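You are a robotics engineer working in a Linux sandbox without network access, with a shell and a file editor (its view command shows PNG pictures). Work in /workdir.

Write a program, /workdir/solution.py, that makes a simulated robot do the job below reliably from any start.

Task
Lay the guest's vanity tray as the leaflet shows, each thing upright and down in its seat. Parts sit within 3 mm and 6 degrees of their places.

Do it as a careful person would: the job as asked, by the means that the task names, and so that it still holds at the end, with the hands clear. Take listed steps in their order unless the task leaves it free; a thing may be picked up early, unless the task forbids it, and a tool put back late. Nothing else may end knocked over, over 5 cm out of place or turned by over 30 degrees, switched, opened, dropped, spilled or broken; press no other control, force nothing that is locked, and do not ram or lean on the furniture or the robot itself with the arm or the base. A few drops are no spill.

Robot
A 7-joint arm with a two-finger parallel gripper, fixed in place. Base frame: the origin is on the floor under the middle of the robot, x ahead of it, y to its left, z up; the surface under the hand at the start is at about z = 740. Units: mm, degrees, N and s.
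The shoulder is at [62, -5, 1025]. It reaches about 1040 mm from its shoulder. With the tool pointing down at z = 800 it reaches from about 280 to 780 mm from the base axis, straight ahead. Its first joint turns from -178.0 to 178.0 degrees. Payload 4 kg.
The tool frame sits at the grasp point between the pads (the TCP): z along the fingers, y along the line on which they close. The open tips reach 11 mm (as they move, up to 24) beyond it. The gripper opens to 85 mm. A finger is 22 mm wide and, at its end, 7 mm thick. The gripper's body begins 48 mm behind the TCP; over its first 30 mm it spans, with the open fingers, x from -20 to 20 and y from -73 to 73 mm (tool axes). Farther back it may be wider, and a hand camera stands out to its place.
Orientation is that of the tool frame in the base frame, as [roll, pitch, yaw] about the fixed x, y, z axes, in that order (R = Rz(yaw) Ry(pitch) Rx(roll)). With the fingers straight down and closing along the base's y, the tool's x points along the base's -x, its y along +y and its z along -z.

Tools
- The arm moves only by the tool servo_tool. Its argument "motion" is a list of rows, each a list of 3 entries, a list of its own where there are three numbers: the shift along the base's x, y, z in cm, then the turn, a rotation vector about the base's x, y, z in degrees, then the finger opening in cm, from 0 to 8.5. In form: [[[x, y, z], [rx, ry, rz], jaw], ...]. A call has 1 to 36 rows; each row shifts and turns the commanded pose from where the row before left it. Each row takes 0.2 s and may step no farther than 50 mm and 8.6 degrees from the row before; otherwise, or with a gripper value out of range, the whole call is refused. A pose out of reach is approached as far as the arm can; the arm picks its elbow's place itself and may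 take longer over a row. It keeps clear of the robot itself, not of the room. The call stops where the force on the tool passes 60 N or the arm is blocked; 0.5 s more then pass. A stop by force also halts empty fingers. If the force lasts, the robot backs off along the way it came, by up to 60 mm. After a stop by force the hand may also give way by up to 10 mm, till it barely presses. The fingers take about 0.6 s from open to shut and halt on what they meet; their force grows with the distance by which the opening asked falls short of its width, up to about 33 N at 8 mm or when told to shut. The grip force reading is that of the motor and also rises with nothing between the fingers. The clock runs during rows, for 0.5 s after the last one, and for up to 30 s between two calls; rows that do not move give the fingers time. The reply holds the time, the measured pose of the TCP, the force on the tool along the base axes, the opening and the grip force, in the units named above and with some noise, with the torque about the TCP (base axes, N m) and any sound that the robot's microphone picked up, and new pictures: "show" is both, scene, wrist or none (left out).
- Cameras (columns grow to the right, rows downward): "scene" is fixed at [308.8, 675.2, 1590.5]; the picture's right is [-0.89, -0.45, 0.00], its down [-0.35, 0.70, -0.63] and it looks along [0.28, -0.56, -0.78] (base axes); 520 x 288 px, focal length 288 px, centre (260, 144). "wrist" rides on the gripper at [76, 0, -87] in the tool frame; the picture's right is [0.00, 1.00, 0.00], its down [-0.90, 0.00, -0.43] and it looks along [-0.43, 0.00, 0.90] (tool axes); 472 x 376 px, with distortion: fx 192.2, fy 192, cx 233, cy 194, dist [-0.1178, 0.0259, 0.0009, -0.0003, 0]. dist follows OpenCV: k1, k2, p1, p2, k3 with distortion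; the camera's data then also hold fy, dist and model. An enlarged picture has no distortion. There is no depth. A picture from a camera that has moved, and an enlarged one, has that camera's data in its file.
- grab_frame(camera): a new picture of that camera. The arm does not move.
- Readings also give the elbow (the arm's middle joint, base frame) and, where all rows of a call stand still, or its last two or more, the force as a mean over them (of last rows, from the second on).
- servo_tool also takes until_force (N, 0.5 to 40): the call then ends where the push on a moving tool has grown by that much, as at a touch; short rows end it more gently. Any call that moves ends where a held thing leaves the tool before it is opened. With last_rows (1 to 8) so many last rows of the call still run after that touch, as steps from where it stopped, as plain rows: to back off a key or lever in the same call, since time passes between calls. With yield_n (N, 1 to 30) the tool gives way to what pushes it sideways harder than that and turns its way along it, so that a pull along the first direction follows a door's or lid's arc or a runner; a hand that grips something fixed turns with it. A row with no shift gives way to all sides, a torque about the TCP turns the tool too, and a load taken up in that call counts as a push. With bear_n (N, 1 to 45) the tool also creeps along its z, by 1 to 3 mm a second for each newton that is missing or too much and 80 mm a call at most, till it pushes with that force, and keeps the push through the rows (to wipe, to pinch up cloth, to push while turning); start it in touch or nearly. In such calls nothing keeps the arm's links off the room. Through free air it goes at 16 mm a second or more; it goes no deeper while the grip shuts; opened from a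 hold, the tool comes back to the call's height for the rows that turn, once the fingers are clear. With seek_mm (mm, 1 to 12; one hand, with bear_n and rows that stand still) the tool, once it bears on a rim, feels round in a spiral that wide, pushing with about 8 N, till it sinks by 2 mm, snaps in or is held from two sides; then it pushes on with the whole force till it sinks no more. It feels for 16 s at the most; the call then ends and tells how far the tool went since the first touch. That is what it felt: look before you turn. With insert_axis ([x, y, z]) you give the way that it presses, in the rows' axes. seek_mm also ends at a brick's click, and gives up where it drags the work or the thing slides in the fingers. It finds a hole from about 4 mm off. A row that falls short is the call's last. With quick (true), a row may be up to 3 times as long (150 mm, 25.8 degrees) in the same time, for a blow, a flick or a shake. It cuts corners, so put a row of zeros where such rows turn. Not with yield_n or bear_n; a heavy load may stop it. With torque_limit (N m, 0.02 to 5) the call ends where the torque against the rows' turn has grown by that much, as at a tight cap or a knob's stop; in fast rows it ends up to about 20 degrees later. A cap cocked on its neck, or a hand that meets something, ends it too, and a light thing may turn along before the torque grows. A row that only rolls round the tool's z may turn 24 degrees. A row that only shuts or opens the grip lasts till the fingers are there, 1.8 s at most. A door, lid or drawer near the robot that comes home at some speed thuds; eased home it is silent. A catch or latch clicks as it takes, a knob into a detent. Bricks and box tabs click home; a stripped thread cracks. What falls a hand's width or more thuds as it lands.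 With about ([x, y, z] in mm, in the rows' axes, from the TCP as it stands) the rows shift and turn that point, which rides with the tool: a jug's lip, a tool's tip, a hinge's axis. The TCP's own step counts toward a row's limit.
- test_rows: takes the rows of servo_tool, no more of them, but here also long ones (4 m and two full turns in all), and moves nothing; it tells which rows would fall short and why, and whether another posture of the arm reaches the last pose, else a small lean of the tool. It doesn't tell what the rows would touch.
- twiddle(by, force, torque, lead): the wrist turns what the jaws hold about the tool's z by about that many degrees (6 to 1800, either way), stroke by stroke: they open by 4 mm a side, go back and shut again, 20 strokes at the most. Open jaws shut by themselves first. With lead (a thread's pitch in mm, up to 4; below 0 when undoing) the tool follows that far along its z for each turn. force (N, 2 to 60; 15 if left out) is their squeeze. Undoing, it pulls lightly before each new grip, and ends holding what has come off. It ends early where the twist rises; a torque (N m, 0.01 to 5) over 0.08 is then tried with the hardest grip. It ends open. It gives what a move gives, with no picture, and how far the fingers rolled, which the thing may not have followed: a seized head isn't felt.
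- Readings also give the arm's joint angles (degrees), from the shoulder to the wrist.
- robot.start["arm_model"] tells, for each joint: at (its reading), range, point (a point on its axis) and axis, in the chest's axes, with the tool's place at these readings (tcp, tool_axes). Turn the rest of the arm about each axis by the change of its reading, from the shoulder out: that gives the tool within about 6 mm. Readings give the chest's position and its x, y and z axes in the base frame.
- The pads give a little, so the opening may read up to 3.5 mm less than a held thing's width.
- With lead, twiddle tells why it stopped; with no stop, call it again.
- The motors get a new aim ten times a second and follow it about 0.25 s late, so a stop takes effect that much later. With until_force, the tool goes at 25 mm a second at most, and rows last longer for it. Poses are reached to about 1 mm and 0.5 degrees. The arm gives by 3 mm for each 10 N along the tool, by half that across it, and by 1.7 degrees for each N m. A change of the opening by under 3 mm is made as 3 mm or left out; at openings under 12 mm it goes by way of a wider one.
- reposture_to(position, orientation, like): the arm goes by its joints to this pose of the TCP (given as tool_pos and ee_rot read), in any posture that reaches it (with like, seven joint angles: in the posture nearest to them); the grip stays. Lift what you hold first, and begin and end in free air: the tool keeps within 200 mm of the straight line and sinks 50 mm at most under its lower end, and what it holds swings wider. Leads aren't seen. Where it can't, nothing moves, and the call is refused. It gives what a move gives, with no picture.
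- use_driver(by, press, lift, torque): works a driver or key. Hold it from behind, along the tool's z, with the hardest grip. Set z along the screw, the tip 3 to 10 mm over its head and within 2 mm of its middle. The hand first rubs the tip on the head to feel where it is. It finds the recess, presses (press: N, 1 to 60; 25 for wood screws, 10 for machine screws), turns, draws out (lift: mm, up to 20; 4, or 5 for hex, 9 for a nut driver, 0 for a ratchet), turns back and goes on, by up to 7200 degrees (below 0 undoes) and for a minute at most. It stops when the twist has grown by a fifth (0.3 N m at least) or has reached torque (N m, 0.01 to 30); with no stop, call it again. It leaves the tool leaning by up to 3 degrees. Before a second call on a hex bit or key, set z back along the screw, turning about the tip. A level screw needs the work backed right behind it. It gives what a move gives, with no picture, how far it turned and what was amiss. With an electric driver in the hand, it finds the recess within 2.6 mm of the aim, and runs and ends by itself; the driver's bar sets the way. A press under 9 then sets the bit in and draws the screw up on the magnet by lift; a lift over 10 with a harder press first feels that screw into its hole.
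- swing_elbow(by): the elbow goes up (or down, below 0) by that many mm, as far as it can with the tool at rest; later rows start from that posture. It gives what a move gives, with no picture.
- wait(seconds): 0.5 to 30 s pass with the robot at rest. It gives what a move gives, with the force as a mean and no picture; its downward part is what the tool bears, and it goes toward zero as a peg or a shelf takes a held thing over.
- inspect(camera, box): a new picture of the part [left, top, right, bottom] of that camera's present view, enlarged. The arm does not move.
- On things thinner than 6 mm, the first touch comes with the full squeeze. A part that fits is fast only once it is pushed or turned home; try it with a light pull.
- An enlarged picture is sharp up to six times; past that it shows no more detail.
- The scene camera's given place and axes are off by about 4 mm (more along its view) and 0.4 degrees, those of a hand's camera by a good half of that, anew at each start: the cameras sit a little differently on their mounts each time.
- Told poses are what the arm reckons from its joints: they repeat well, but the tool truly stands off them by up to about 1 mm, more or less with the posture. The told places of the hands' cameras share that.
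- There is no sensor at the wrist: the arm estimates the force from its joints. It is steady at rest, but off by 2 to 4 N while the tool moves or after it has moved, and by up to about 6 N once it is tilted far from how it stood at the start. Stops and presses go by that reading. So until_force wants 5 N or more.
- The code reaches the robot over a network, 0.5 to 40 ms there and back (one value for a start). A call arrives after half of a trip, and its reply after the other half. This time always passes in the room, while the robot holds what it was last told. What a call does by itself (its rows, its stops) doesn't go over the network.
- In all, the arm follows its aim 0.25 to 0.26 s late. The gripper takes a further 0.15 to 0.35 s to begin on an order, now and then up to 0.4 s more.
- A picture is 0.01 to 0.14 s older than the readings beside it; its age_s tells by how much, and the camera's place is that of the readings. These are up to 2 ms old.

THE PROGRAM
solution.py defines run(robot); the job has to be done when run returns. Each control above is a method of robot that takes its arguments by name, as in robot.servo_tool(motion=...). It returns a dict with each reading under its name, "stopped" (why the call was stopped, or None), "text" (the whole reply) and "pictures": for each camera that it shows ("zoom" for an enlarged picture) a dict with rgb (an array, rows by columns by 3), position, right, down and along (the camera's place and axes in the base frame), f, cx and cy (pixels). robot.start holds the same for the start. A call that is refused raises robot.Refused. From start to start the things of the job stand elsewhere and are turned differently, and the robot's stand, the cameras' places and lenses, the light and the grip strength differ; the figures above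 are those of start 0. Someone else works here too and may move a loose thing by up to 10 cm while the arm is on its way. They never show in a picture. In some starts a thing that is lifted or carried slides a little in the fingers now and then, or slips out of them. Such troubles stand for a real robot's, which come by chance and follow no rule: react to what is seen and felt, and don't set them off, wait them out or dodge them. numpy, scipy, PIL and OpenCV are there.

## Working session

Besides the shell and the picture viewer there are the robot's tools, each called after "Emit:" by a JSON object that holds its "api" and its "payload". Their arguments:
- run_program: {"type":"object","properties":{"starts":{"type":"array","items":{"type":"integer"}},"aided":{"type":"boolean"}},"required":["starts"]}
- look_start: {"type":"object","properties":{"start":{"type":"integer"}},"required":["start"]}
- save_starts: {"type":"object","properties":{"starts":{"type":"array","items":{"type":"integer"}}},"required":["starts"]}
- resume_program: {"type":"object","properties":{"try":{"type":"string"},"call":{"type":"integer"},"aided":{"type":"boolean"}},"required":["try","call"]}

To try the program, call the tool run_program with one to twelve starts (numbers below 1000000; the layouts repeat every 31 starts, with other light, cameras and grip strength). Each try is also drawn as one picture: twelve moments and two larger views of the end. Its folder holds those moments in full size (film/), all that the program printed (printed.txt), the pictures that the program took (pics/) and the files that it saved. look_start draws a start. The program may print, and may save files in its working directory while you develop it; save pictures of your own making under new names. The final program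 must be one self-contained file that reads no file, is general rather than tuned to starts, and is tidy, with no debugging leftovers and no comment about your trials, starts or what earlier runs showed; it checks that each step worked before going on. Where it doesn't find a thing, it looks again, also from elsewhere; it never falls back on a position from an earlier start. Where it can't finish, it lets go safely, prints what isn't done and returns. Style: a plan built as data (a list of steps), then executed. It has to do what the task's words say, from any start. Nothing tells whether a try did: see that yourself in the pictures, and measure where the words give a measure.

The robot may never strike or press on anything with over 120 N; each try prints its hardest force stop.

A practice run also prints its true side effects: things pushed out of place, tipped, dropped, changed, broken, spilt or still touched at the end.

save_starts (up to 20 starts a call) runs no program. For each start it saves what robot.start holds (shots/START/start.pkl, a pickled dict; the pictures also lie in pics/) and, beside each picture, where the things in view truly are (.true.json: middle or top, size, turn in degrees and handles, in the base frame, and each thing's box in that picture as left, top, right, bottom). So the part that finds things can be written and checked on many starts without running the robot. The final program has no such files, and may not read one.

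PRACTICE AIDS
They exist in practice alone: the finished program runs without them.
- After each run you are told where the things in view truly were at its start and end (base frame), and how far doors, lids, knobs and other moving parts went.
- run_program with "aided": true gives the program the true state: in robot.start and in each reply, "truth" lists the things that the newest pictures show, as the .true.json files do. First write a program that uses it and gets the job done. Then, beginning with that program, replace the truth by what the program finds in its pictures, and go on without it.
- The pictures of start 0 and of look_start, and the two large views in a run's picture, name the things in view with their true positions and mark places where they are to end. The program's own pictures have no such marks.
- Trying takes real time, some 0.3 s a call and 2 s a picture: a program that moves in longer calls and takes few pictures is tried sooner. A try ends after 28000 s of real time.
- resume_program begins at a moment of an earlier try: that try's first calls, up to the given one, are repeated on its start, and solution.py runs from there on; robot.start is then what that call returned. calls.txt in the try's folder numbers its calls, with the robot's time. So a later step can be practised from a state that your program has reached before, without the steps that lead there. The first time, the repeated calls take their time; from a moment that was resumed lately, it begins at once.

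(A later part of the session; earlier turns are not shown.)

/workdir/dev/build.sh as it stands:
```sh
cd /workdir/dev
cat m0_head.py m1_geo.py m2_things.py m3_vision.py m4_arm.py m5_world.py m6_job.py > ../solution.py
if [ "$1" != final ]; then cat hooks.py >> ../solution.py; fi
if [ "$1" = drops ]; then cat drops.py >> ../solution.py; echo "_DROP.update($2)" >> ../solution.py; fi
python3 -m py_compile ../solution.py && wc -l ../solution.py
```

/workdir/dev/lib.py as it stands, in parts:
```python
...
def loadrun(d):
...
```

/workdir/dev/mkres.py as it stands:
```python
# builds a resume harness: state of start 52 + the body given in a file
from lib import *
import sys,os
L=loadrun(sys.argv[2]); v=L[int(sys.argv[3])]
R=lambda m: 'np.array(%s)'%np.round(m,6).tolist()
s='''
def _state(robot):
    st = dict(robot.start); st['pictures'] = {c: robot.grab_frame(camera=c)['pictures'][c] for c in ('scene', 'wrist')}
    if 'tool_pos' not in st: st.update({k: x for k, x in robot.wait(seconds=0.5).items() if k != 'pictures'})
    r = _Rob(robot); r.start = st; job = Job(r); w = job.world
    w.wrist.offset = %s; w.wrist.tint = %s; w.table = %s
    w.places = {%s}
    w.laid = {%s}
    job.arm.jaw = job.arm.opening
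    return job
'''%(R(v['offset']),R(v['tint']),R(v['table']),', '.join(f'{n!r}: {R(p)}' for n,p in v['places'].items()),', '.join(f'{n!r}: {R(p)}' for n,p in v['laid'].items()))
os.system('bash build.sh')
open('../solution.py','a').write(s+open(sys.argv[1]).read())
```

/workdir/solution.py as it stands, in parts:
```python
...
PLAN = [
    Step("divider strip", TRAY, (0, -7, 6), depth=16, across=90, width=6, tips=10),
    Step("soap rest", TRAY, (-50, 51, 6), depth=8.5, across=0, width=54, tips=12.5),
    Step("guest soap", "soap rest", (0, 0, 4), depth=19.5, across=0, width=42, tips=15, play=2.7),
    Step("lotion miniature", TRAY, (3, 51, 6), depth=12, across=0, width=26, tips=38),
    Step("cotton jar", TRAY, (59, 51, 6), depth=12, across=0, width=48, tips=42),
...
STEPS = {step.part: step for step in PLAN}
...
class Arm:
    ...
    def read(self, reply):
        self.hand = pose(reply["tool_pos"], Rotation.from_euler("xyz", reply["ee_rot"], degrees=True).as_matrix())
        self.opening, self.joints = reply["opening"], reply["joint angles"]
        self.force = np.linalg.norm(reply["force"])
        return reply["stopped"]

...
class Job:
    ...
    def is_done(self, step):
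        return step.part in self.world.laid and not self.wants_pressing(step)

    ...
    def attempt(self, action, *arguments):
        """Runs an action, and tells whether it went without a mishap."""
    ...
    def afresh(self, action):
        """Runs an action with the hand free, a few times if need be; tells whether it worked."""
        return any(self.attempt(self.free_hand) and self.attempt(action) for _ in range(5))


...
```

```bash
cd /workdir; cat dev/m5_world.py dev/m4_arm.py
```

```text
# ---------------------------------------------------------------- knowing what stands where

SURVEY = [(520, azimuth) for azimuth in (-20, 10, 40)]
WIDER_SURVEY = [(600, -35), (600, 55), (400, 55), (400, 10), (400, -35), (650, 10)]
LEAFLET_SURVEY = [(680, 10, 70), (680, -15, 70), (680, 35, 70)]
WIDE_BOX = [63, 40, 403, 310]
FOUND, FAINT = 1.2, 1.0     # the merit from which a thing counts as spotted, at once and as a last resort
WRONG_COLOUR = -0.6         # the colour match below which a thing is not there


def ahead(points):
    return (points[..., 0] > 500) & (np.linalg.norm(points[..., :2], axis=-1) < 1250)


class World:
    """The poses of the things, and the looks that keep them up to date."""

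    def __init__(self, robot, arm):
        self.robot, self.arm = robot, arm
        self.scene, self.wrist = (Camera(name, robot.start["pictures"][name]) for name in ("scene", "wrist"))
        self.mount = inverse(arm.hand) @ self.picture_of(self.wrist, self.wrist.lens).told
        self.table = np.zeros((0, 2))   # the table top's outline
        self.places = {}        # name: pose
        self.laid = {}          # name: pose in the tray's frame, of the parts that are in their seats
        self.vague = set()      # parts that have fallen or sit askew, and are yet to be measured
        self.spots = []         # free, level places to set a part down
        self.tried = []         # points where a part has been set down
        self.bumps = []         # points where a finger met something unseen
        self.ledges = {}        # name: the height below which the fingers pinch something else along with that part

    def note(self, name, place):
        self.places[name] = place
        if name == TRAY:
            self.places.update({part: place @ local for part, local in self.laid.items()})

    def middle_of(self, name):
        return carry(self.places[name], THINGS[name].middle)

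    def stands(self, name):
        """Whether a part is known to stand upright on the table or on a tray's floor."""
        return name not in self.vague and tilt_of(self.places[name]) < 1 and self.places[name][2, 3] < TABLE_Z + 8

    def has_seat(self, step):
        """Whether what a part goes into is in its place."""
        return step.base == TRAY or step.base in self.laid

    def seat_of(self, step, yaw=0.0):
        return self.places[step.base] @ flat(*step.seat, yaw)

    def is_covered(self, name):
        """Whether a part that has been laid is hidden by the one that goes into it."""
        tops = [step for step in PLAN if step.base == name and step.part in self.places and self.has_seat(step)]
        return any(np.linalg.norm(carry(self.places[step.part] - self.seat_of(step), THINGS[step.part].middle)) < 30
                   for step in tops)

    def rise_of(self, step, place):
        """How high a part at this pose stands over its seat; infinite if it is not in line with it."""
        x, y, z = carry(place - self.seat_of(step), THINGS[step.part].middle)
        return z if np.hypot(x, y) < 4 and tilt_of(place) < 15 else np.inf

    def room(self, points, but=()):
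        """How far points are from the floor and from the known things but some."""
        floor, gaps = FLOORS["slate"], [np.linalg.norm(points - bump, axis=1) - 5 for bump in self.bumps]
        for name, place in self.places.items():
            thing, local = THINGS[name], carry(inverse(place), points)
            beyond = np.linalg.norm(local - thing.middle, axis=1).min() - thing.radius
            if name in STEPS and beyond < 5:
                floor = np.clip(carry(place, thing.hull)[:, 2].min(), TABLE_Z, floor)
            if name not in but and beyond < 60:
                gaps += [solid.distance(local) - (20 if name == LEAFLET else 0) for solid in thing.solids]
        return np.min(gaps + [points[:, 2] - floor], 0)

    def neighbours(self, name):
        """The parts within a finger's reach of this one that can be lifted by themselves, the nearest first."""
        hull, gaps = carry(self.places[name], THINGS[name].hull), {}
        bound = {part for part in self.laid if STEPS[part].tight or self.is_covered(part)}
        for other in set(STEPS) & set(self.places) - {name} - bound:
            local = carry(inverse(self.places[other]), hull)
            gaps[other] = min(solid.distance(local).min() for solid in THINGS[other].solids)
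        return sorted((other for other in gaps if gaps[other] < 40), key=gaps.get)

    # -------- pictures

    def picture_of(self, camera, data):
        return Picture(camera, data, self.arm.hand, self.arm.opening)

    def zoom(self, camera, box):
        return self.picture_of(camera, self.robot.inspect(camera=camera.name, box=box)["pictures"]["zoom"])

    def look_at(self, points, margin=30.0):
        """A picture from the hand that takes in these points."""
        lens, local = self.wrist.lens, carry(inverse(self.arm.hand @ self.mount), points)
        depth = np.maximum(local[:, 2:], 30)
        pixels = np.vstack([[lens["cx"], lens["cy"]] + lens["f"] * (local[:, :2] + m) / depth for m in (-margin, margin)])
        size = np.array(lens["rgb"].shape[1::-1])
        half = size * np.clip((np.ptp(pixels, axis=0) / size).max(), 0.36, 0.74) / 2
        middle = np.clip((pixels.min(0) + pixels.max(0)) / 2, half + 20, size - half - 20)
        return self.zoom(self.wrist, [int(v) for v in (*(middle - half), *(middle + half))])

    def look_at_thing(self, name, margin=30.0):
        return self.look_at(carry(self.places[name], THINGS[name].hull), margin)

    def view_from(self, radius, azimuth, lean=20):
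        self.arm.withdraw()
        self.arm.go(pose(turn(0, 0, azimuth) @ [radius, 0, 1020], tool_axes(azimuth, lean)), 45, within_mm=10)
        picture = self.zoom(self.wrist, WIDE_BOX)
        self.table = table_outline(picture, self.table)
        return picture

    def views_of(self, name, twists, margin, slants=(0,)):
        """Pictures of a thing from several sides, beginning with the nearest; a slant makes the view flatter."""
        self.arm.withdraw()
        middle, pictures = self.middle_of(name), []
        outward = turn(0, 0, bearing(pose(middle)))
        for turned in sorted(twists, reverse=bool(twist(self.arm.hand) > 0)):
            for slant, lean in product(slants, range(0, 51, 5)):
                axes = outward @ turn(0, -lean, 0) @ tool_axes(turned)
                back, lens = -axes @ turn(0, -slant, 0) @ self.mount[:3, 2], axes @ self.mount[:3, 3]
                hand = pose(middle + back * (TRAVEL_Z + lens[2] - middle[2]) / back[2] - lens, axes)
                if in_reach(hand) and self.room(carry(hand, hand_points(85)[0])).min() > 15:
                    self.arm.go(hand, within_mm=10)
                    pictures.append(self.look_at_thing(name, margin))
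                    break
        if len(pictures) < 2:
            raise Mishap(f"the {name} cannot be viewed from two sides")
        return pictures

    # -------- searching

    def spot_all(self, pictures, names, fallen=False, allowed=None, least=FOUND):
        """Finds those of these things that are missing, the surest first, so that no two take the same place."""
        def best(name):
            found = [pair for picture in pictures for pair in spot(
                picture, name, self.places, allowed or (lambda points: inset(self.table, points) > 8), fallen)]
            return max(found, key=lambda pair: pair[0], default=(0.0, None))

        first = {name: best(name) for name in names if name not in self.places}
        for rank, name in enumerate(sorted(first, key=lambda name: -first[name][0])):
            merit, place = best(name) if rank else first[name]
            if merit > least:
                self.note(name, place)

    def search(self, pictures, names, fallen):
        """Looks for things in the pictures, and from elsewhere for those that do not show."""
        self.spot_all(pictures, names, fallen)
        for view in WIDER_SURVEY:
            if set(names) - set(self.places):
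                pictures = pictures + [self.view_from(*view)]
                self.spot_all(pictures[-1:], names, fallen)
        self.spot_all(pictures, names, fallen, least=FAINT)

    def survey(self):
        """Finds the table, the leaflet, the tray and the parts, and learns how the hand's camera sits."""
        self.places = {}
        picture = self.picture_of(self.scene, self.scene.lens)
        self.table = table_outline(picture, self.table)
        self.spot_all([picture], [LEAFLET], allowed=ahead)
        pictures = [self.view_from(*view) for view in SURVEY]
        for view in LEAFLET_SURVEY:
            if LEAFLET not in self.places:
                self.spot_all([self.view_from(*view)], [LEAFLET], allowed=ahead)
        self.search(pictures, [TRAY] + [step.part for step in PLAN], False)
        if TRAY not in self.places:
            raise Mishap("the tray does not show")
        self.spots = free_spots(pictures)
        self.note(TRAY, calibrate(self.views_of(TRAY, (-80, 0, 80), 15), self.places[TRAY], self.places))

    def take_stock(self):
        """After a mishap, finds out anew where everything is."""
        pictures = [self.view_from(*view) for view in SURVEY]
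        if TRAY not in self.places or not any(self.measure(picture, TRAY, 5) for picture in pictures):
            for name in [TRAY, *self.laid]:
                self.places.pop(name, None)
            self.search(pictures, [TRAY], False)
            if TRAY not in self.places:
                raise Mishap("the tray does not show")
        self.spots = free_spots(pictures)
        for name in set(self.places) - {TRAY, LEAFLET} - set(self.laid) - self.vague:
            nearest = min(pictures, key=lambda p: np.linalg.norm(p.project(self.middle_of(name)) - p.centre))
            if not self.measure(nearest, name, 4):
                del self.places[name]
        self.review([step for step in PLAN if step.part in self.laid or step.part not in self.places])
        missing = [step.part for step in PLAN if step.part not in self.places]
        self.search(pictures, missing, True)
        self.vague.update(missing)

    def clutter_round(self, name):
        """Points, level with a flat part, where the floor that it lies on is not bare; none if it lies on something."""
        place, middle = self.places[name], self.middle_of(name)
        underside = carry(place, THINGS[name].hull)[:, 2].min()
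        colour = min(("table", "slate"), key=lambda colour: abs(FLOORS[colour] - underside))
        ground, bare = bare_floor([self.view_from(*view) for view in SURVEY], colour)
        points = ground[~bare & (underside < FLOORS[colour] + 3)] * [1, 1, 0] + middle[2] * UP
        gaps = THINGS[name].solids[0].distance(carry(inverse(place), points))
        return points[(gaps > 8) & (gaps < 150)]

    # -------- measuring

    def measure(self, picture, name, spread, *rivals):
        """Measures a thing at rest near its known place, or near a rival that fits better; tells whether it is there."""
        round_one = not THINGS[name].period and tilt_of(self.places[name]) < 10
        turned = 0 if round_one else min(spread, 50 * spread / THINGS[name].radius)
        fits = [fit_edges([picture], name, place, (spread, spread, 0, 0, 0, turned), self.places)
                for place in (self.places[name], *rivals)]
        fit = max(fits, key=lambda fit: fit.score + 0.02 * (fit is fits[0]))
        match = colour_match([picture], name, fit.pose, self.places)
        there = match > WRONG_COLOUR and fit.quality > np.interp(match, [-0.3, 0.15], [0.7, 0.45])
        if there:
            self.note(name, fit.pose)
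        return there

    def floor_under(self, picture, name):
        """The height of what a part stands on, told by the colour round its foot."""
        place = self.places[name]
        ring = carry(place, Solid.ring(np.add(THINGS[name].solids[0].outline, 5), 3)[0])
        pixels = picture.project(ring[~picture.hidden(ring, self.places)])
        columns, rows = np.round(pixels[picture.inside(pixels)]).astype(int).T
        odds = {colour: picture.odds(colour)[rows, columns].sum() for colour in FLOORS}
        odds["slate"] *= 2
        return FLOORS[max(odds, key=odds.get)] if max(odds.values()) > 3 else place[2, 3]

    def sight(self, name):
        """Looks at a part again, and follows it if it has been moved."""
        picture, place = self.look_at_thing(name), self.places[name]
        # A part that has been slid along itself still meets most of its old edges; its colour shows the shift.
        votes = open_votes(picture, name, self.places)[0]
        rivals = [shifted(place, (seen - place)[:3, 3] * [1, 1, 0])
                  for _, seen in match_outlines(picture, name, votes, self.middle_of(name), [place[:3, :3]])]
        if not self.measure(picture, name, 5, *rivals):
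            before, stood = self.middle_of(name), self.stands(name)
            del self.places[name]
            picture = self.zoom(self.wrist, WIDE_BOX)
            self.spot_all([picture], [name], not stood, lambda points: np.linalg.norm(points - before, axis=-1) < 140)
            if name not in self.places:
                raise Mishap(f"the {name} is gone from its place")
        if self.stands(name):
            lift = self.floor_under(picture, name) - self.places[name][2, 3]
            if abs(lift) > 0.3:
                self.places[name] = shifted(self.places[name], lift * UP)
                self.measure(picture, name, 3)

    def trace(self, name):
        """Measures, from all sides, a part that may lie any way."""
        thing = THINGS[name]
        pictures = self.views_of(name, (-125, -45, 45, 125), 60)
        fit = fit_any_way(pictures, name, self.places[name], self.places)
        place = fit.pose
        if fit.quality < 0.5 or colour_match(pictures, name, place, self.places) < WRONG_COLOUR:
            del self.places[name]
            raise Mishap(f"the {name} cannot be made out")
        if thing.solids[0].hole is not None:
            if abs(place[2, 2]) < 0.7:
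                self.places[name] = place
                along = np.degrees(np.arctan2(place[1, 2], place[0, 2])) - bearing(place)
                pictures = self.views_of(name, np.clip(wrap(along + np.array([0, 180])), -125, 125), 30, (18, 9, 0))
            place = mouth_first(pictures, name, place, self.places)
        place = tidied(name, place)
        floor = min(FLOORS.values(), key=lambda z: abs(z - place[2, 3]))
        if tilt_of(place) < 3 and abs(floor - place[2, 3]) < 2.5:
            place = thing.resting(*carry(place, thing.middle)[:2], floor, turn(0, 0, yaw_of(place)))
        self.places[name] = place
        self.vague.discard(name)

    def review(self, steps):
        """Gives views of the tray from three sides; keeps as laid only those of these parts that are in their seats."""
        pictures = self.views_of(TRAY, (-80, 0, 80), 25)
        spread = (3, 3, 0.7, 0.15, 0.15, 1)
        fits = [fit_edges([picture], TRAY, self.places[TRAY], spread, self.places) for picture in pictures]
        if min(fit.quality for fit in fits) < 0.4:
            raise Mishap("the tray is gone from its place")
        tray = np.mean([fit.pose for fit in fits], 0)
        self.note(TRAY, flat(*tray[:2, 3], TABLE_Z, yaw_of(tray)))
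        for picture, fit in zip(pictures, fits):
            picture.told = self.places[TRAY] @ inverse(fit.pose) @ picture.told
        for step in reversed(steps):
            if not self.is_covered(step.part) and not self.seated(pictures, step):
                self.laid.pop(step.part, None)
                self.vague.add(step.part)
        return pictures

    def fit_freely(self, pictures, step):
        """Measures a part that is in or over its seat, without taking it to be level and down."""
        name, seat, turned = step.part, self.seat_of(step), 2 if THINGS[step.part].period else 0
        askew = fit_edges(pictures, name, shifted(seat, 5 * UP), (4, 4, 4, 14, 14, turned), self.places)
        return max((fit_edges(pictures, name, guess, (3, 3, 4, 4, 4, turned), self.places)
                    for guess in (shifted(seat, 3 * UP), askew.pose)), key=lambda fit: fit.count * fit.score)

    def seated(self, pictures, step):
        """Notes a part as laid if the pictures show it in its seat, and not rather above it."""
        name, thing = step.part, THINGS[step.part]
        if not self.has_seat(step):
            return False
        seat, turned = self.seat_of(step), 1 if thing.period else 0
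        snug = fit_edges(pictures, name, seat, (step.play / 2, step.play / 2, 0, 0, 0, turned), self.places)
        free = self.fit_freely(pictures, step)
        match, sharp = colour_match(pictures, name, snug.pose, self.places), max(snug.quality, free.quality) > 0.5
        perched = step.base != TRAY and match > 0
        if match < WRONG_COLOUR or not (sharp or perched):
            self.places.pop(name, None)
            return False
        better = free.count * free.score > (1.0 if step.tight else 1.5) * snug.count * snug.score
        raised = better and carry(free.pose - seat, thing.middle)[2] > 2.5
        self.places[name] = free.pose if raised or snug.quality < 0.5 else snug.pose
        return sharp and self.accept(step)

    def accept(self, step):
        """Notes a part as laid if its measured pose is that of its seat."""
        if not self.has_seat(step):
            return False
        seat, thing = self.seat_of(step), THINGS[step.part]
        off = inverse(seat) @ self.places[step.part]
        x, y, z = carry(off, thing.middle) - thing.middle
        turned = abs(wrap(yaw_of(off), thing.period)) if thing.period else 0
        if np.hypot(x, y) > 2.6 or z > 2.2 or max(tilt_of(off), turned) > 5:
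            return False
        self.places[step.part] = seat @ flat(*np.clip([x, y], -step.play, step.play), 0, yaw_of(off))
        self.laid[step.part] = inverse(self.places[TRAY]) @ self.places[step.part]
        self.vague.discard(step.part)
        return True


# ---------------------------------------------------------------- moving

SHOULDER = np.array([60.0, 0.0, 1025.0])
UPPER_ARM, FOREARM, HAND_LENGTH = 420.8, 314.3, 309.5
TRAVEL_Z = 905.0        # the empty hand clears everything on the table at this height


def tool_axes(heading, lean=0.0):
    """Fingers down with the camera toward the heading, and leaning to point that way."""
    return turn(0, 0, heading) @ turn(0, -lean, 0) @ np.diag([1.0, -1.0, -1.0])


def bearing(hand):
    return np.degrees(np.arctan2(hand[1, 3], hand[0, 3] - SHOULDER[0]))


def twist(hand):
    """How far the last joint is turned at this pose, roughly."""
    x, y = hand[:3, 0], hand[:3, 1]
    return wrap(np.degrees(np.arctan2(x[1] + y[0], x[0] - y[1])) - bearing(hand))


def in_reach(hand):
    wrist = hand[:3, 3] - HAND_LENGTH * hand[:3, 2] - SHOULDER
    span = np.linalg.norm(wrist)
    if not 330 < span < 712 or np.hypot(wrist[0], wrist[1]) < 170 or abs(twist(hand)) > 140:
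        return False
    dip = np.arccos((span ** 2 + FOREARM ** 2 - UPPER_ARM ** 2) / (2 * span * FOREARM))
    forearm = np.cos(dip) * unit(wrist) - np.sin(dip) * unit(UP - wrist * wrist[2] / span ** 2)
    return forearm @ hand[:3, 2] > np.cos(np.radians(108))


def at_height(hand, z):
    """The pose above this one at height z, drawn toward the robot if that brings it into reach."""
    high = shifted(hand, (z - hand[2, 3]) * UP)
    inward = turn(0, 0, bearing(hand)) @ [-1, 0, 0]
    return next(filter(in_reach, (shifted(high, pull * inward) for pull in range(0, 41, 5))), high)


class Arm:
    def __init__(self, robot):
        self.robot = robot
        self.jaw = 85.0
        self.held = None    # the pose of what is held, in the tool frame
        self.read(robot.start)
        self.aim = self.hand

    def read(self, reply):
        self.hand = pose(reply["tool_pos"], Rotation.from_euler("xyz", reply["ee_rot"], degrees=True).as_matrix())
        self.opening, self.joints = reply["opening"], reply["joint angles"]
        self.force = np.linalg.norm(reply["force"])
        return reply["stopped"]

    def send(self, poses, **options):
        """Commands the hand through poses; tells why it was stopped, if it was."""
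        rows = [[((b - a)[:3, 3] / 10).tolist(), rotvec(b[:3, :3] @ a[:3, :3].T).tolist(), self.jaw / 10]
                for a, b in zip([self.aim] + poses, poses)]
        for first in range(0, len(rows), 36):
            stopped = self.read(self.robot.servo_tool(motion=rows[first:first + 36], **options))
            if stopped:
                break
        # Rows count from the commanded pose, which the hand meets only to a millimetre.
        self.aim = self.hand if stopped or self.miss(poses[-1]) > 2.5 else self.way(poses[-1], self.hand)[0](0.25)
        if self.held is not None and (self.opening < self.jaw + 1.5 or "left the tool" in (stopped or "")):
            self.held = None
            raise Mishap("the part slipped out of the fingers")
        return stopped

    def way(self, start, goal):
        """A straight way as a function of the share gone, and the turn on it; it never winds the last joint up."""
        wound = twist(start) if abs(twist(start)) < 150 else self.joints[6] + wrap(twist(start) - self.joints[6])
        swing = twist(goal) + bearing(goal) - wound - bearing(start)
        rest = rotvec(turn(0, 0, -swing) @ goal[:3, :3] @ start[:3, :3].T)

        def at(share):
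            return pose(start[:3, 3] + share * (goal - start)[:3, 3],
                        turn(0, 0, share * swing) @ turn(*(share * rest)) @ start[:3, :3])
        return at, abs(swing) + np.linalg.norm(rest)

    def glide(self, goal, stride=40.0, **options):
        """Moves straight to a pose with a soft start and end, by `stride` mm a row at most."""
        at, angle = self.way(self.aim, goal)
        need = max(np.linalg.norm((goal - self.aim)[:3, 3]) / stride, angle / 7.5)
        paces = [1.0]
        while sum(paces) / max(paces) < need or (len(paces) < 3 and need > 0.3):
            count = len(paces) + 1
            paces = [min(i + 1, count - i, 3) for i in range(count)]
        return self.send([at(share) for share in np.cumsum(paces) / sum(paces)], **options)

    def miss(self, goal):
        return max(np.linalg.norm((goal - self.hand)[:3, 3]), np.linalg.norm(rotvec(goal[:3, :3] @ self.hand[:3, :3].T)))

    def go(self, goal, stride=40.0, within_mm=2.0, **options):
        """Moves to a pose, and checks that it got there."""
        for _ in range(3):
            if self.glide(goal, stride, **options) or self.force > 14:
                raise Mishap("the arm met something on its way")
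            if self.miss(goal) < within_mm:
                return
        if self.miss(goal) > 3:
            raise Mishap("the arm does not get where it should")

    def rise_to(self, z, stride=25.0):
        if self.hand[2, 3] < z - 2:
            self.go(at_height(self.aim, z), stride, within_mm=3)

    def withdraw(self):
        """Lifts the hand over everything, and straightens the arm if it has drifted into a twisted posture."""
        if max(abs(self.joints[2]), abs(self.joints[4])) > 70 or self.joints[5] < 0:
            self.glide(at_height(self.aim, max(self.aim[2, 3], TRAVEL_Z + 90)), 25)
            heading = bearing(self.hand)
            self.read(self.robot.reposture_to(position=(turn(0, 0, heading) @ [520, 0, 1020]).tolist(),
                                              orientation=[180, 0, heading], like=[heading, 25, 0, 80, 0, 75, 0]))
            self.aim = self.hand
        self.rise_to(TRAVEL_Z)

    def park(self):
        """Takes the hand well clear of the table."""
        heading = bearing(self.hand)
        self.go(pose(turn(0, 0, heading) @ [500, 0, 1020], tool_axes(heading)), within_mm=10)

    def press(self, goal, force):
        """Lowers the hand to a pose and beyond till it meets that force, then eases off."""
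        beyond = shifted(goal, -(1 + 0.6 * force) * UP)
        if not self.glide(beyond, 2.5, until_force=force):
            self.aim = beyond
            self.ease_off(goal)

    def bear_down(self, goal, force):
        """Builds up a heavy push on what is at a pose, in stages, then eases off.

        Under such a load the arm gives outward, so the push is aimed a little inward.
        """
        for depth in (26, 31, 36):
            beyond = shifted(goal, depth * turn(0, 0, bearing(goal)) @ [-0.15, 0, -1])
            if self.glide(beyond, 2.5):
                return
            self.aim = beyond
            if self.force > force or (self.hand - goal)[2, 3] < -4:
                break
        self.ease_off(goal)

    def ease_off(self, goal):
        """Takes the push away, with the hand over a pose at the height that it has reached."""
        self.send([shifted(goal, (self.hand - goal)[2, 3] * UP)])

    def drag(self, start, end, force):
        """Sets the hand on what is at one pose, and draws it to another with about that force."""
        for goal, stride in ((start, 2.5), (end, 5)):
            beyond = shifted(goal, -0.9 * force * UP)
            if self.glide(beyond, stride, until_force=2 * force):
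                return
            self.aim = beyond
        self.ease_off(end)

    def feel_in(self, force):
        """Feels round for the seat on whose rim the held part bears, and pushes the part in."""
        self.send([self.aim] * 4, bear_n=force, seek_mm=2.5, insert_axis=[0, 0, -1])

    def grip(self, opening):
        self.jaw = float(np.clip(opening, 0, 85))
        self.send([self.aim])
```

```bash
cd /workdir; cat dev/hooks.py dev/drops.py dev/h9.py; cat ev.sh; ls; ls */ | head -80
```

```text
# ======== development hooks
import pickle as _pk, time as _tm
_LOG = []; _F = open('dbg.txt', 'w'); _ST = {'t': 0, 'truth': {}, 'n': 0, 'job': None}
def _p(*a):
    print(*a, file=_F); _F.flush()
def _r(v, n=1): return np.round(np.asarray(v, float), n).tolist()
def _ps(p): return f"{_r(p[:3,3])} yaw {yaw_of(p):.1f} tilt {tilt_of(p):.1f}"
def _truth(r):
    j = _ST['job']
    for t in r.get('truth') or []:
        n = t['name']; o = _ST['truth'].get(n); held = j is not None and j.arm.held is not None and j.part == n
        if o and (np.abs(np.subtract(o['centre'], t['centre'])).max() > 1.5 or abs(o['tilt'] - t['tilt']) > 1):
            small = np.abs(np.subtract(o['centre'], t['centre'])).max() < 8 and t['tilt'] < 3
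            _p('      TRUTH' if held or small else '      MOVED', n, t['centre'], 'yaw', t['yaw'], 'tilt', t['tilt'], t['foot_top_z'], 'was', o['centre'])
        _ST['truth'][n] = t
        if held and np.linalg.norm(np.subtract(t['centre'], _ST['hand'][:3, 3])) < 45:
            c = carry(inverse(_ST['hand']), t['centre']); o = _ST.get('inhand')
            if o is not None and o[0] == n and np.linalg.norm(c - o[1]) > 2.2: _p('      SLID', n, _r(c - o[1]), 'tilt', t['tilt'], 'was', o[2])
            _ST['inhand'] = (n, c, t['tilt'])
    if j is not None and j.arm.held is None: _ST['inhand'] = None
class _Rob:
    def __init__(s, r): s.r = r; s.start = r.start; s.Refused = r.Refused; _truth(r.start)
    def __getattr__(s, k):
        def f(**kw):
            r = getattr(s.r, k)(**kw); _ST['n'] += 1
            if 'tool_pos' in r:
                m = kw.get('motion'); _ST['hand'] = pose(r['tool_pos'], Rotation.from_euler('xyz', r['ee_rot'], degrees=True).as_matrix())
                _p(f"  #{_ST['n']} t={r['t']:.0f}", len(m) if m else k, *[f'{a[:5]}={b}' for a, b in kw.items() if a != 'motion' and m], _r(r['tool_pos']), _r(r['ee_rot']), 'F', _r(r['force']), 'op', r['opening'], 'J' + ','.join(str(int(a)) for a in r['joint angles']), (r['stopped'] or '')[:17], r.get('sound') or '')
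                if 'out of reach' in r['text']: _p('      STOP short', r['text'].split('out of reach')[1][:130].split('\n')[0])
                if k == 'reposture_to': _p('   NOTE reposture')
                if r['stopped'] and 'as much as was asked' not in r['stopped']: _p('      STOP', r['stopped'])
            else:
                _p(f"  #{_ST['n']} pic", len(_LOG))
                j = _ST['job']; a = j.arm; w = j.world
                _LOG.append(dict(pic=list(r['pictures'].values())[0], cam=kw['camera'], hand=a.hand, opening=a.opening, truth=r.get('truth'), places=dict(w.places), laid=dict(w.laid), held=a.held, part=j.part, offset=w.wrist.offset, tint=w.wrist.tint, fits=[], n=_ST['n'], stack=list(_ST['stack']), spots=list(w.spots), table=w.table))
            _truth(r)
            return r
        return f
_fit0 = fit_edges
def fit_edges(pictures, name, guess, spread, others, frame=None):
    f = _fit0(pictures, name, guess, spread, others, frame)
    if not _ST.get('quiet'):
        d = inverse(guess) @ f.pose
        _p(f"      fit {name} {tuple(round(float(s),1) if s%1 else int(s) for s in spread)} q={f.quality:.2f}/{f.score:.2f} {_ps(f.pose)} by {_r((f.pose-guess)[:3,3])}")
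        for v in _LOG[::-1]:
            if any(v['pic']['rgb'] is p.rgb for p in pictures):
                v['fits'].append((name, f.pose, f.quality, guess, tuple(spread), dict(others), frame))
    return f
_spot0 = spot
def spot(picture, name, *a, **k):
    _ST['quiet'] = 1; r = _spot0(picture, name, *a, **k); _ST['quiet'] = 0
    if r and r[0][0] > 0.9: _p(f"      spot {name} {r[0][0]:.2f} {_ps(r[0][1])}")
    return r
_ST['stack'] = []
def _wrapped(f, name):
    def g(*a, **k):
        _p(name, *[x.part if isinstance(x, Step) else x for x in a if isinstance(x, (Step, str))])
        _ST['stack'].append(name); n0 = _ST['n']
        try: r = f(*a, **k)
        except Mishap as m:
            if not getattr(m, 'seen', 0): _p('MISHAP', name, m); m.seen = 1
            raise
        finally: _ST['stack'].pop()
        if name == 'centre':
            if _ST['n'] > n0: _p('   NOTE centred', _ST['n'] - n0, 'calls')
        elif isinstance(r, (bool, np.bool_)) and not r: _p('   NOTE', name, 'false', *[x.part if isinstance(x, Step) else x for x in a if isinstance(x, (Step, str))])
        if name == 'way_out': _p('   NOTE way out', None if r is None else _r(r))
        if name.startswith('grasp'): _p('   NOTE no grasp' if r is None else f"   {'NOTE' if name[-1]=='e' else '->'} lean {np.degrees(np.arctan2(r.grip[2,0],-r.grip[2,2])):.0f} opening {r.opening} target {'' if r.target is None else _ps(r.target)}")
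        return r
    return g
for _c, _ns in ((World, ('survey', 'take_stock', 'trace', 'review', 'seated')), (Job, ('approach', 'take', 'put', 'let_go', 'lay', 'set_down', 'free_hand', 'tip_over', 'move_aside', 'tamp', 'press_home', 'slide_clear', 'let_sink', 'centre'))):
    for _n in _ns: setattr(_c, _n, _wrapped(getattr(_c, _n), _n))
grasp_for_seat = _wrapped(grasp_for_seat, 'grasp_for_seat'); grasp_for_table = _wrapped(grasp_for_table, 'grasp_for_table'); way_out = _wrapped(way_out, 'way_out')
_init0 = Job.__init__
def _init(self, robot): _init0(self, robot); _ST['job'] = self
Job.__init__ = _init
_run0 = run
def run(robot):
    t = _tm.process_time()
    try: _run0(_Rob(robot))
    finally:
        _p('END cpu', round(_tm.process_time() - t, 1))
        for v in _LOG:
            v['pic'] = dict(v['pic']); v['pic']['rgb'] = cv2.imencode('.png', v['pic']['rgb'])[1]
        _pk.dump(_LOG, open('log.pkl', 'wb'))


# ======== development: drops made on purpose, to practise the recovery
_DROP = dict(parts=None, p=0.5, far=0.0, tilt=45)
_put1 = Job.put
def _put(self, step, grasp):
    arm = self.arm
    if 'rng' not in _ST: _ST['rng'] = np.random.default_rng(int(abs(self.world.places[TRAY][0, 3]) * 7 + _DROP.get('seed', 0))); _ST['dropped'] = set()
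    rng = _ST['rng']; name = step.part
    if name not in _ST['dropped'] and (_DROP['parts'] is None or any(n in name for n in _DROP['parts'])):
        _ST['dropped'].add(name)
        if rng.random() < _DROP['p']:
            h = rng.uniform(30, 65); a = rng.uniform(0, 2 * np.pi); t = rng.uniform(_DROP.get('least', 0), _DROP['tilt']) * (rng.random() < 0.8 or 'least' in _DROP) * ('strip' not in name or _DROP.get('striptilt', 0))
            if rng.random() < _DROP['far']:
                goal = grasp.target @ inverse(arm.held); share = rng.uniform(0.3, 1)
                z = max(arm.hand[2, 3], goal[2, 3]) + 100
                arm.rise_to(z); arm.go(arm.way(arm.aim, at_height(goal, z))[0](share), within_mm=10); t = 0
                pts = np.vstack([carry(arm.held, THINGS[name].hull), hand_points(arm.opening)[0]])
                while self.world.room(carry(shifted(arm.aim, -5 * UP), pts)).min() > 30: arm.aim = shifted(arm.aim, -5 * UP)
                g, arm.aim = arm.aim, arm.hand; arm.go(g, within_mm=10)
            else:
                arm.rise_to(arm.hand[2, 3] + h, 15)
                ax = arm.aim[:3, :3] @ ([np.sign(np.cos(a)), 0, 0] if 'strip' in name else [np.cos(a), np.sin(a), 0])
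                g = pose(arm.aim[:3, 3], turn(*(t * ax)) @ arm.aim[:3, :3])
                if not in_reach(g): g = pose(arm.aim[:3, 3], turn(*(-t * ax)) @ arm.aim[:3, :3])
                if in_reach(g): arm.go(g, within_mm=10)
            _p('   NOTE DROP', name, 'h', round(h), 'tilt', round(t))
            arm.held = None; arm.grip(arm.opening + (25 if t else 4)); arm.send([arm.aim] * 3)
            raise Mishap('dropped on purpose')
    return _put1(self, step, grasp)
Job.put = _put

_sa0 = World.spot_all
def _sa(self, pictures, names, *a, **k):
    if _DROP.get('noleaf') and pictures[0].camera.name == 'scene': return
    return _sa0(self, pictures, names, *a, **k)
World.spot_all = _sa

_take1 = Job.take
def _take(self, name, grasp):
    _take1(self, name, grasp)
    w = self.world
    if _DROP.get('tray') and 'traymoved' not in _ST:
        if 'when' not in _ST: _ST['when'] = np.random.default_rng(int(abs(w.places[TRAY][0, 3]) * 7)).integers(0, 8)
        if name == PLAN[_ST['when']].part:
            _ST['traymoved'] = 1; rng = np.random.default_rng(int(abs(w.places[TRAY][1, 3]) * 7)); a = rng.uniform(0, 6.3); d = rng.uniform(15, 80)
            w.note(TRAY, shifted(w.places[TRAY] @ flat(0, 0, 0, rng.uniform(-10, 10)), [d * np.cos(a), d * np.sin(a), 0]))
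            grasp.target = shifted(grasp.target, [d * np.cos(a), d * np.sin(a), 0])
            _p('   NOTE tray belief moved', name, round(d))
Job.take = _take

_aim1 = Job.aim
def _aim(self, step, taken):
    g = _aim1(self, step, taken)
    if _DROP.get('soapoff') and step.part == 'guest soap':
        a = self.world.seat_of(step)[0, 3] // 3 if 'sa' not in _ST else _ST['sa']; _ST['sa'] = a
        g = shifted(g, _DROP['soapoff'] * np.array([np.cos(a), np.sin(a), 0]))
    return g
Job.aim = _aim

_put2 = Job.put
def _put3(self, step, grasp):
    if any(n in step.part for n in _DROP.get('mouth', ())) and ('mouthed', step.part) not in _ST:
        _ST['mouthed', step.part] = 1; arm = self.arm; taken = arm.held
        rng = np.random.default_rng(int(abs(self.world.places[TRAY][0, 3]) // 3) + 1000 * len(step.part) + _DROP.get('seed', 0)); a = rng.uniform(0, 6.3)
        self.carry_over(grasp.target @ inverse(taken), step.depth + 14)
        goal = self.line_up(step, taken); d = np.array([np.cos(a), np.sin(a), 0]); r = rng.uniform(0, 1) ** 2 * _DROP['off']
        arm.glide(shifted(arm.aim, r * d + 4 * UP), 4, until_force=8); _p('   NOTE DROP over seat', step.part, round(r, 1))
        arm.held = None; arm.grip(arm.opening + 6); arm.send([arm.aim] * 3)
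        raise Mishap('dropped on purpose')
    return _put2(self, step, grasp)
Job.put = _put3
def run(robot):
    job = _state(robot); arm, world = job.arm, job.world; name = 'divider strip'
    arm.withdraw(); arm.grip(0)
    top = world.middle_of(name) + 2.7 * UP; axes = tool_axes(bearing(pose(top)))
    hand = pose(top - tip_reach(0) * axes[:, 2], axes)
    arm.go(at_height(hand, 905)); arm.go(shifted(hand, 10 * UP), 20)
    arm.glide(shifted(hand, -7 * UP), 2.5, until_force=15)
    arm.aim = shifted(hand, -7 * UP)
    arm.glide(shifted(arm.aim, [0, -20, 0]), 5)
    arm.robot.inspect(camera='wrist', box=WIDE_BOX)
    arm.aim = shifted(hand, [0, -20, -7])
    arm.glide(shifted(arm.aim, [-50, 0, 0]), 5)
    arm.aim = shifted(hand, [-50, -20, -7]); arm.glide(shifted(arm.aim, 40 * UP), 10)
    print("".join(l[:125].rstrip()+"\n" for l in open("dbg.txt") if "TRUTH" in l or "MOVED" in l or " F " in l))
for d in /workdir/runs/$1*; do echo "== $(basename $d)"; grep -h -e MOVED -e SLID -e STOP -e MISHAP -e NOTE $d/dbg.txt | grep -v -e "on purpose" -e "NOTE reposture" | sed 's/\[[0-9.]*, [0-9.]*\] was/was/; s/\.0\b//g; s/^ *//; s/\(\.[0-9]\)[0-9]*/\1/g; s/; the commanded.*//' | cut -c1-120 | head -${2:-14}; done
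__pycache__
dev
ev.sh
f.sh
mont.py
pics
runs
seg.sh
shots
slips.sh
solution.py
start0
v
__pycache__/:
solution.cpython-313.pyc

dev/:
base0.py
build.sh
cal2.py
cal3.py
cal4.py
cal_parts.py
cal_tray.py
calib.py
chk.py
col.pkl
colstat.py
drops.py
ed.py
geo.py
h52a.py
h9.py
hooks.py
lib.py
m0_head.py
m1_geo.py
m2_things.py
m3_vision.py
m4_arm.py
m5_world.py
m6_job.py
mk52.py
mkres.py
old
rect.py
show.py
t1.py
t_52.py
t_aim.py
t_cm.py
t_col.py
t_col2.py
t_crop.py
t_cup.py
t_drift.py
t_end.py
t_fin.py
t_free.py
t_g.py
t_grasp.py
t_held.py
t_help.py
t_hover.py
t_leaf.py
t_leaf2.py
t_leaf3.py
t_leaf4.py
t_merit.py
t_plan.py
t_press.py
t_pum.py
t_pum2.py
t_pum3.py
t_raise.py
t_raise2.py
t_rest.py
t_rev.py
t_room.py
t_seat.py
t_seat2.py
t_seat3.py
t_sight.py
t_soap.py
t_sp.py
t_stop.py
t_stop2.py
t_survey.py
t_tab.py
t_tone.py
t_tr2.py
t_trace.py
t_tray.py
```

```bash
cd /workdir; sed -n 1,60p runs/045_start9/dbg.txt | cut -c1-190 | grep -v "fit " | head -50; cat runs/045_start9/calls.txt | sed -n 15,30p | cut -c1-150; cat dev/t_way.py; python3 - <<'E'
import sys; sys.path.insert(0,'/workdir/dev')
import os; os.chdir('/workdir/dev')
from lib import *
L=loadrun('045_start9')
for i,v in enumerate(L[:26]): print(i,v['n'],v['stack'],sorted(v['places']).__len__(), v['part'])
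E
```

```text
free_hand
survey
      spot leaflet 1.74 [816.9, 263.3, 744.0] yaw -96.6 tilt 29.5
  #1 t=10 32 [487.8, -178.4, 1019.3] [179.9, -20.2, -20.0] F [-1.5, -0.6, -0.7] op 85.3 J15,11,46,105,-15,47,18  
  #2 pic 0
  #3 t=12 8 [511.4, 91.2, 1019.1] [179.9, -19.9, 10.1] F [-0.3, -2.0, 0.0] op 85.3 J39,9,33,105,-8,46,6  
  #4 pic 1
  #5 t=14 8 [397.9, 334.3, 1019.0] [179.7, -19.8, 40.0] F [0.5, -2.1, 1.5] op 85.3 J59,11,16,102,-2,46,-3  
  #6 pic 2
      spot vanity tray 1.22 [608.3, 224.2, 741.3] yaw -98.6 tilt 0.0
      spot vanity tray 1.84 [608.0, 223.3, 742.3] yaw -98.6 tilt 0.0
      spot vanity tray 1.79 [607.5, 223.7, 741.4] yaw -98.5 tilt 0.0
      spot divider strip 1.03 [577.5, 468.1, 744.0] yaw 5.7 tilt 0.0
      spot divider strip 1.63 [577.2, 466.5, 743.7] yaw 6.0 tilt 0.0
      spot soap rest 1.04 [681.2, -110.9, 743.8] yaw 121.4 tilt 0.0
      spot soap rest 1.09 [680.1, -138.8, 744.0] yaw 33.6 tilt 0.0
      spot soap rest 1.83 [507.8, 550.6, 744.0] yaw 96.0 tilt 0.0
      spot guest soap 1.29 [629.7, 564.5, 741.7] yaw 96.1 tilt 0.0
      spot lotion miniature 1.58 [612.9, -1.8, 744.0] yaw 0.0 tilt 0.0
      spot lotion miniature 1.32 [612.9, -4.0, 743.8] yaw 0.0 tilt 0.0
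      spot cotton jar 1.67 [670.2, -115.8, 744.0] yaw 0.0 tilt 0.0
      spot cotton jar 1.82 [670.7, -118.5, 742.5] yaw 0.0 tilt 0.0
      spot jar stopper 1.81 [583.8, -90.2, 739.6] yaw 0.0 tilt 0.0
      spot jar stopper 1.87 [582.9, -92.1, 744.0] yaw 0.0 tilt 0.0
      spot pumice stone 1.46 [530.0, -16.6, 742.4] yaw 78.4 tilt 0.0
      spot pumice stone 1.69 [529.9, -20.2, 741.2] yaw 74.0 tilt 0.0
      spot rinsing cup 1.63 [695.8, -24.1, 744.0] yaw 0.0 tilt 0.0
      spot rinsing cup 1.62 [695.1, -26.2, 744.0] yaw 0.0 tilt 0.0
      spot vanity tray 1.22 [608.3, 224.2, 741.3] yaw -98.6 tilt 0.0
      spot vanity tray 1.84 [608.0, 223.3, 742.3] yaw -98.6 tilt 0.0
      spot vanity tray 1.79 [607.5, 223.7, 741.4] yaw -98.5 tilt 0.0
      spot soap rest 1.04 [681.2, -110.9, 743.8] yaw 121.4 tilt 0.0
      spot soap rest 1.09 [680.1, -138.8, 744.0] yaw 33.6 tilt 0.0
      spot soap rest 1.83 [507.8, 550.6, 744.0] yaw 96.0 tilt 0.0
      spot cotton jar 1.67 [670.2, -115.8, 744.0] yaw 0.0 tilt 0.0
      spot cotton jar 1.82 [670.7, -118.5, 742.5] yaw 0.0 tilt 0.0
      spot pumice stone 1.46 [530.0, -16.6, 742.4] yaw 78.4 tilt 0.0
      spot pumice stone 1.69 [529.9, -20.2, 741.2] yaw 74.0 tilt 0.0
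      spot rinsing cup 1.63 [695.8, -24.1, 744.0] yaw 0.0 tilt 0.0
      spot rinsing cup 1.62 [695.1, -26.2, 744.0] yaw 0.0 tilt 0.0
      spot divider strip 1.03 [577.5, 468.1, 744.0] yaw 5.7 tilt 0.0
      spot divider strip 1.63 [577.2, 466.5, 743.7] yaw 6.0 tilt 0.0
      spot lotion miniature 1.58 [612.9, -1.8, 744.0] yaw 0.0 tilt 0.0
      spot lotion miniature 1.32 [612.9, -4.0, 743.8] yaw 0.0 tilt 0.0
      spot guest soap 1.29 [629.7, 564.5, 741.7] yaw 96.1 tilt 0.0
  #7 t=34 18 [628.4, 189.5, 903.7] [179.9, 0.1, -57.8] F [-0.1, -3.0, -0.4] op 85.3 J34,49,36,64,-27,75,-58  
  #8 pic 3
  #9 t=37 13 [644.5, 236.6, 904.2] [179.9, 0.0, 21.9] F [-1.0, -1.8, -0.8] op 85.3 J29,51,17,53,-13,76,7  
  #10 pic 4
  #11 t=40 13 [599.8, 260.0, 904.1] [179.8, 0.1, 102.4] F [1.6, -0.9, -1.0] op 85.3 J25,45,0,63,0,70,76  
15 46.2 s servo_tool
16 46.2 s inspect
17 48.8 s servo_tool
18 50.1 s servo_tool
19 51.7 s servo_tool
20 53.5 s servo_tool
21 54.7 s servo_tool
22 56.4 s servo_tool
23 60.1 s servo_tool
24 60.1 s inspect
25 62.5 s servo_tool
26 62.5 s inspect
27 64.8 s servo_tool
28 64.8 s inspect
29 69.9 s servo_tool
30 69.9 s inspect
from lib import *
import sys
ims=[]
for a in sys.argv[1:]:
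    run,i,j=a.split(':'); L=loadrun(run); i=int(i); v=L[int(j)]; name='divider strip'
    w=World.__new__(World); w.places=dict(v['places']); w.bumps=[]; w.laid={}; it=iter([x['P'] for x in L[i:i+3]]); w.view_from=lambda *a: next(it)
    t=time.time(); c=w.clutter_round(name); s=way_out(w,name,c); print(a,s,len(c),round(time.time()-t,1))
    m=w.middle_of(name); im=np.full((500,500,3),255,np.uint8); px=lambda p:np.round(250-(np.asarray(p)-m)[...,[1,0]]*1.1).astype(int)
    for p in px(c): cv2.circle(im,tuple(p),2,(90,90,90),-1)
    for pl,col in ((w.places[name],(0,0,255)),)+(((shifted(w.places[name],s),(0,170,0)),) if s is not None else ()):
        cv2.polylines(im,[cv2.convexHull(px(carry(pl,THINGS[name].hull)))],True,col,2)
    ims.append(im)
grid(ims,min(3,len(ims)),'a.png')
0 2 ['survey'] 1 None
1 4 ['survey'] 1 None
2 6 ['survey'] 1 None
3 8 ['survey'] 10 None
4 10 ['survey'] 10 None
5 12 ['survey'] 10 None
6 14 ['lay', 'approach'] 10 None
7 16 ['lay', 'approach'] 10 None
8 24 ['take_stock'] 9 divider strip
9 26 ['take_stock'] 9 divider strip
10 28 ['take_stock'] 9 divider strip
11 30 ['take_stock', 'review'] 9 divider strip
12 32 ['take_stock', 'review'] 9 divider strip
13 34 ['take_stock', 'review'] 9 divider strip
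14 36 ['lay', 'trace'] 10 divider strip
15 38 ['lay', 'trace'] 10 divider strip
16 40 ['lay', 'trace'] 10 divider strip
17 42 ['lay', 'trace'] 10 divider strip
18 44 ['lay', 'move_aside', 'approach'] 10 divider strip
19 46 ['lay', 'move_aside', 'approach'] 10 divider strip
20 51 ['take_stock'] 10 divider strip
21 53 ['take_stock'] 10 divider strip
22 55 ['take_stock'] 10 divider strip
23 57 ['take_stock', 'review'] 10 divider strip
24 59 ['take_stock', 'review'] 10 divider strip
25 61 ['take_stock', 'review'] 10 divider strip
```

```bash
cd /workdir/dev; cat > h9b.py <<'E'
def run(robot):
    job = _state(robot); world = job.world
    tries = dict.fromkeys(STEPS, 7)
    try:
        ready = job.afresh(world.take_stock)
        while ready and tries['divider strip'] and not job.is_done(PLAN[0]):
            tries['divider strip'] -= 1
            ready = job.attempt(job.lay, PLAN[0]) or job.afresh(world.take_stock)
        job.afresh(job.arm.park)
        print('strip done', job.is_done(PLAN[0]))
    finally:
        for v in _LOG:
            v['pic'] = dict(v['pic']); v['pic']['rgb'] = cv2.imencode('.png', v['pic']['rgb'])[1]
        _pk.dump(_LOG, open('log.pkl', 'wb'))
E
python3 - <<'E'
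import re
s=open('hooks.py').read()
print('grasp_by_edges' in s)
E
python3 mkres.py h9b.py 045_start9 8; tail -32 ../solution.py | cut -c1-160
```

```text
False
1858 ../solution.py
def run(robot):
    t = _tm.process_time()
    try: _run0(_Rob(robot))
    finally:
        _p('END cpu', round(_tm.process_time() - t, 1))
        for v in _LOG:
            v['pic'] = dict(v['pic']); v['pic']['rgb'] = cv2.imencode('.png', v['pic']['rgb'])[1]
        _pk.dump(_LOG, open('log.pkl', 'wb'))

def _state(robot):
    st = dict(robot.start); st['pictures'] = {c: robot.grab_frame(camera=c)['pictures'][c] for c in ('scene', 'wrist')}
    if 'tool_pos' not in st: st.update({k: x for k, x in robot.wait(seconds=0.5).items() if k != 'pictures'})
    r = _Rob(robot); r.start = st; job = Job(r); w = job.world
    w.wrist.offset = np.array([[0.999998, -0.000344, 0.001759, 1.259784], [0.000345, 1.0, -0.000514, 0.651111], [-0.001758, 0.000515, 0.999998, 2.281547], [0.0,
    w.places = {'leaflet': np.array([[-0.114459, 0.864636, 0.489187, 816.893501], [-0.993428, -0.09962, -0.056362, 263.271524], [0.0, -0.492424, 0.870356, 744.0
    w.laid = {}
    job.arm.jaw = job.arm.opening
    return job
def run(robot):
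    job = _state(robot); world = job.world
    tries = dict.fromkeys(STEPS, 7)
    try:
        ready = job.afresh(world.take_stock)
        while ready and tries['divider strip'] and not job.is_done(PLAN[0]):
            tries['divider strip'] -= 1
            ready = job.attempt(job.lay, PLAN[0]) or job.afresh(world.take_stock)
        job.afresh(job.arm.park)
        print('strip done', job.is_done(PLAN[0]))
    finally:
        for v in _LOG:
            v['pic'] = dict(v['pic']); v['pic']['rgb'] = cv2.imencode('.png', v['pic']['rgb'])[1]
        _pk.dump(_LOG, open('log.pkl', 'wb'))
```

Emit:
{"api": "resume_program", "payload": {"try": "045_start9", "call": 22, "aided": true}}

```text
start 9: the program ran to its end; ended at 305 s after 124 calls; force stops 0; side effects: none; picture: runs/047_start9/film.png
truly, at the start (base frame, mm): vanity tray middle [608.0, 221.0, 751.0], turned -99.0 degrees; divider strip middle [578.0, 463.0, 762.0], turned -174.0 degrees; soap rest middle [509.0, 547.0, 756.0], turned -84.0 degrees; guest soap middle [629.0, 559.0, 760.0], turned -84.0 degrees; lotion miniature middle [611.0, -5.0, 785.0], turned -106.0 degrees; cotton jar middle [668.0, -118.0, 780.0], turned -106.0 degrees; jar stopper middle [581.0, -94.0, 759.0], turned -106.0 degrees; pumice stone middle [529.0, -21.0, 758.0], turned -106.0 degrees; rinsing cup middle [693.0, -28.0, 786.0], turned -106.0 degrees; soap parts tray middle [573.0, 518.0, 748.0], turned -84.0 degrees
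truly, at the end (base frame, mm): vanity tray middle [608.0, 221.0, 751.0], turned -99.0 degrees; divider strip middle [600.0, 221.0, 764.0], turned -99.0 degrees; soap rest middle [509.0, 547.0, 756.0], turned -84.0 degrees; guest soap middle [629.0, 559.0, 760.0], turned -84.0 degrees; lotion miniature middle [611.0, -5.0, 785.0], turned -106.0 degrees; cotton jar middle [668.0, -118.0, 780.0], turned -106.0 degrees; jar stopper middle [581.0, -94.0, 759.0], turned -106.0 degrees; pumice stone middle [529.0, -21.0, 758.0], turned -106.0 degrees; rinsing cup middle [693.0, -28.0, 786.0], turned -106.0 degrees; jar parts tray middle [608.0, -53.0, 746.0], turned -106.0 degrees
Trouble: the fingers met something on the way to the divider strip.
strip done True
```

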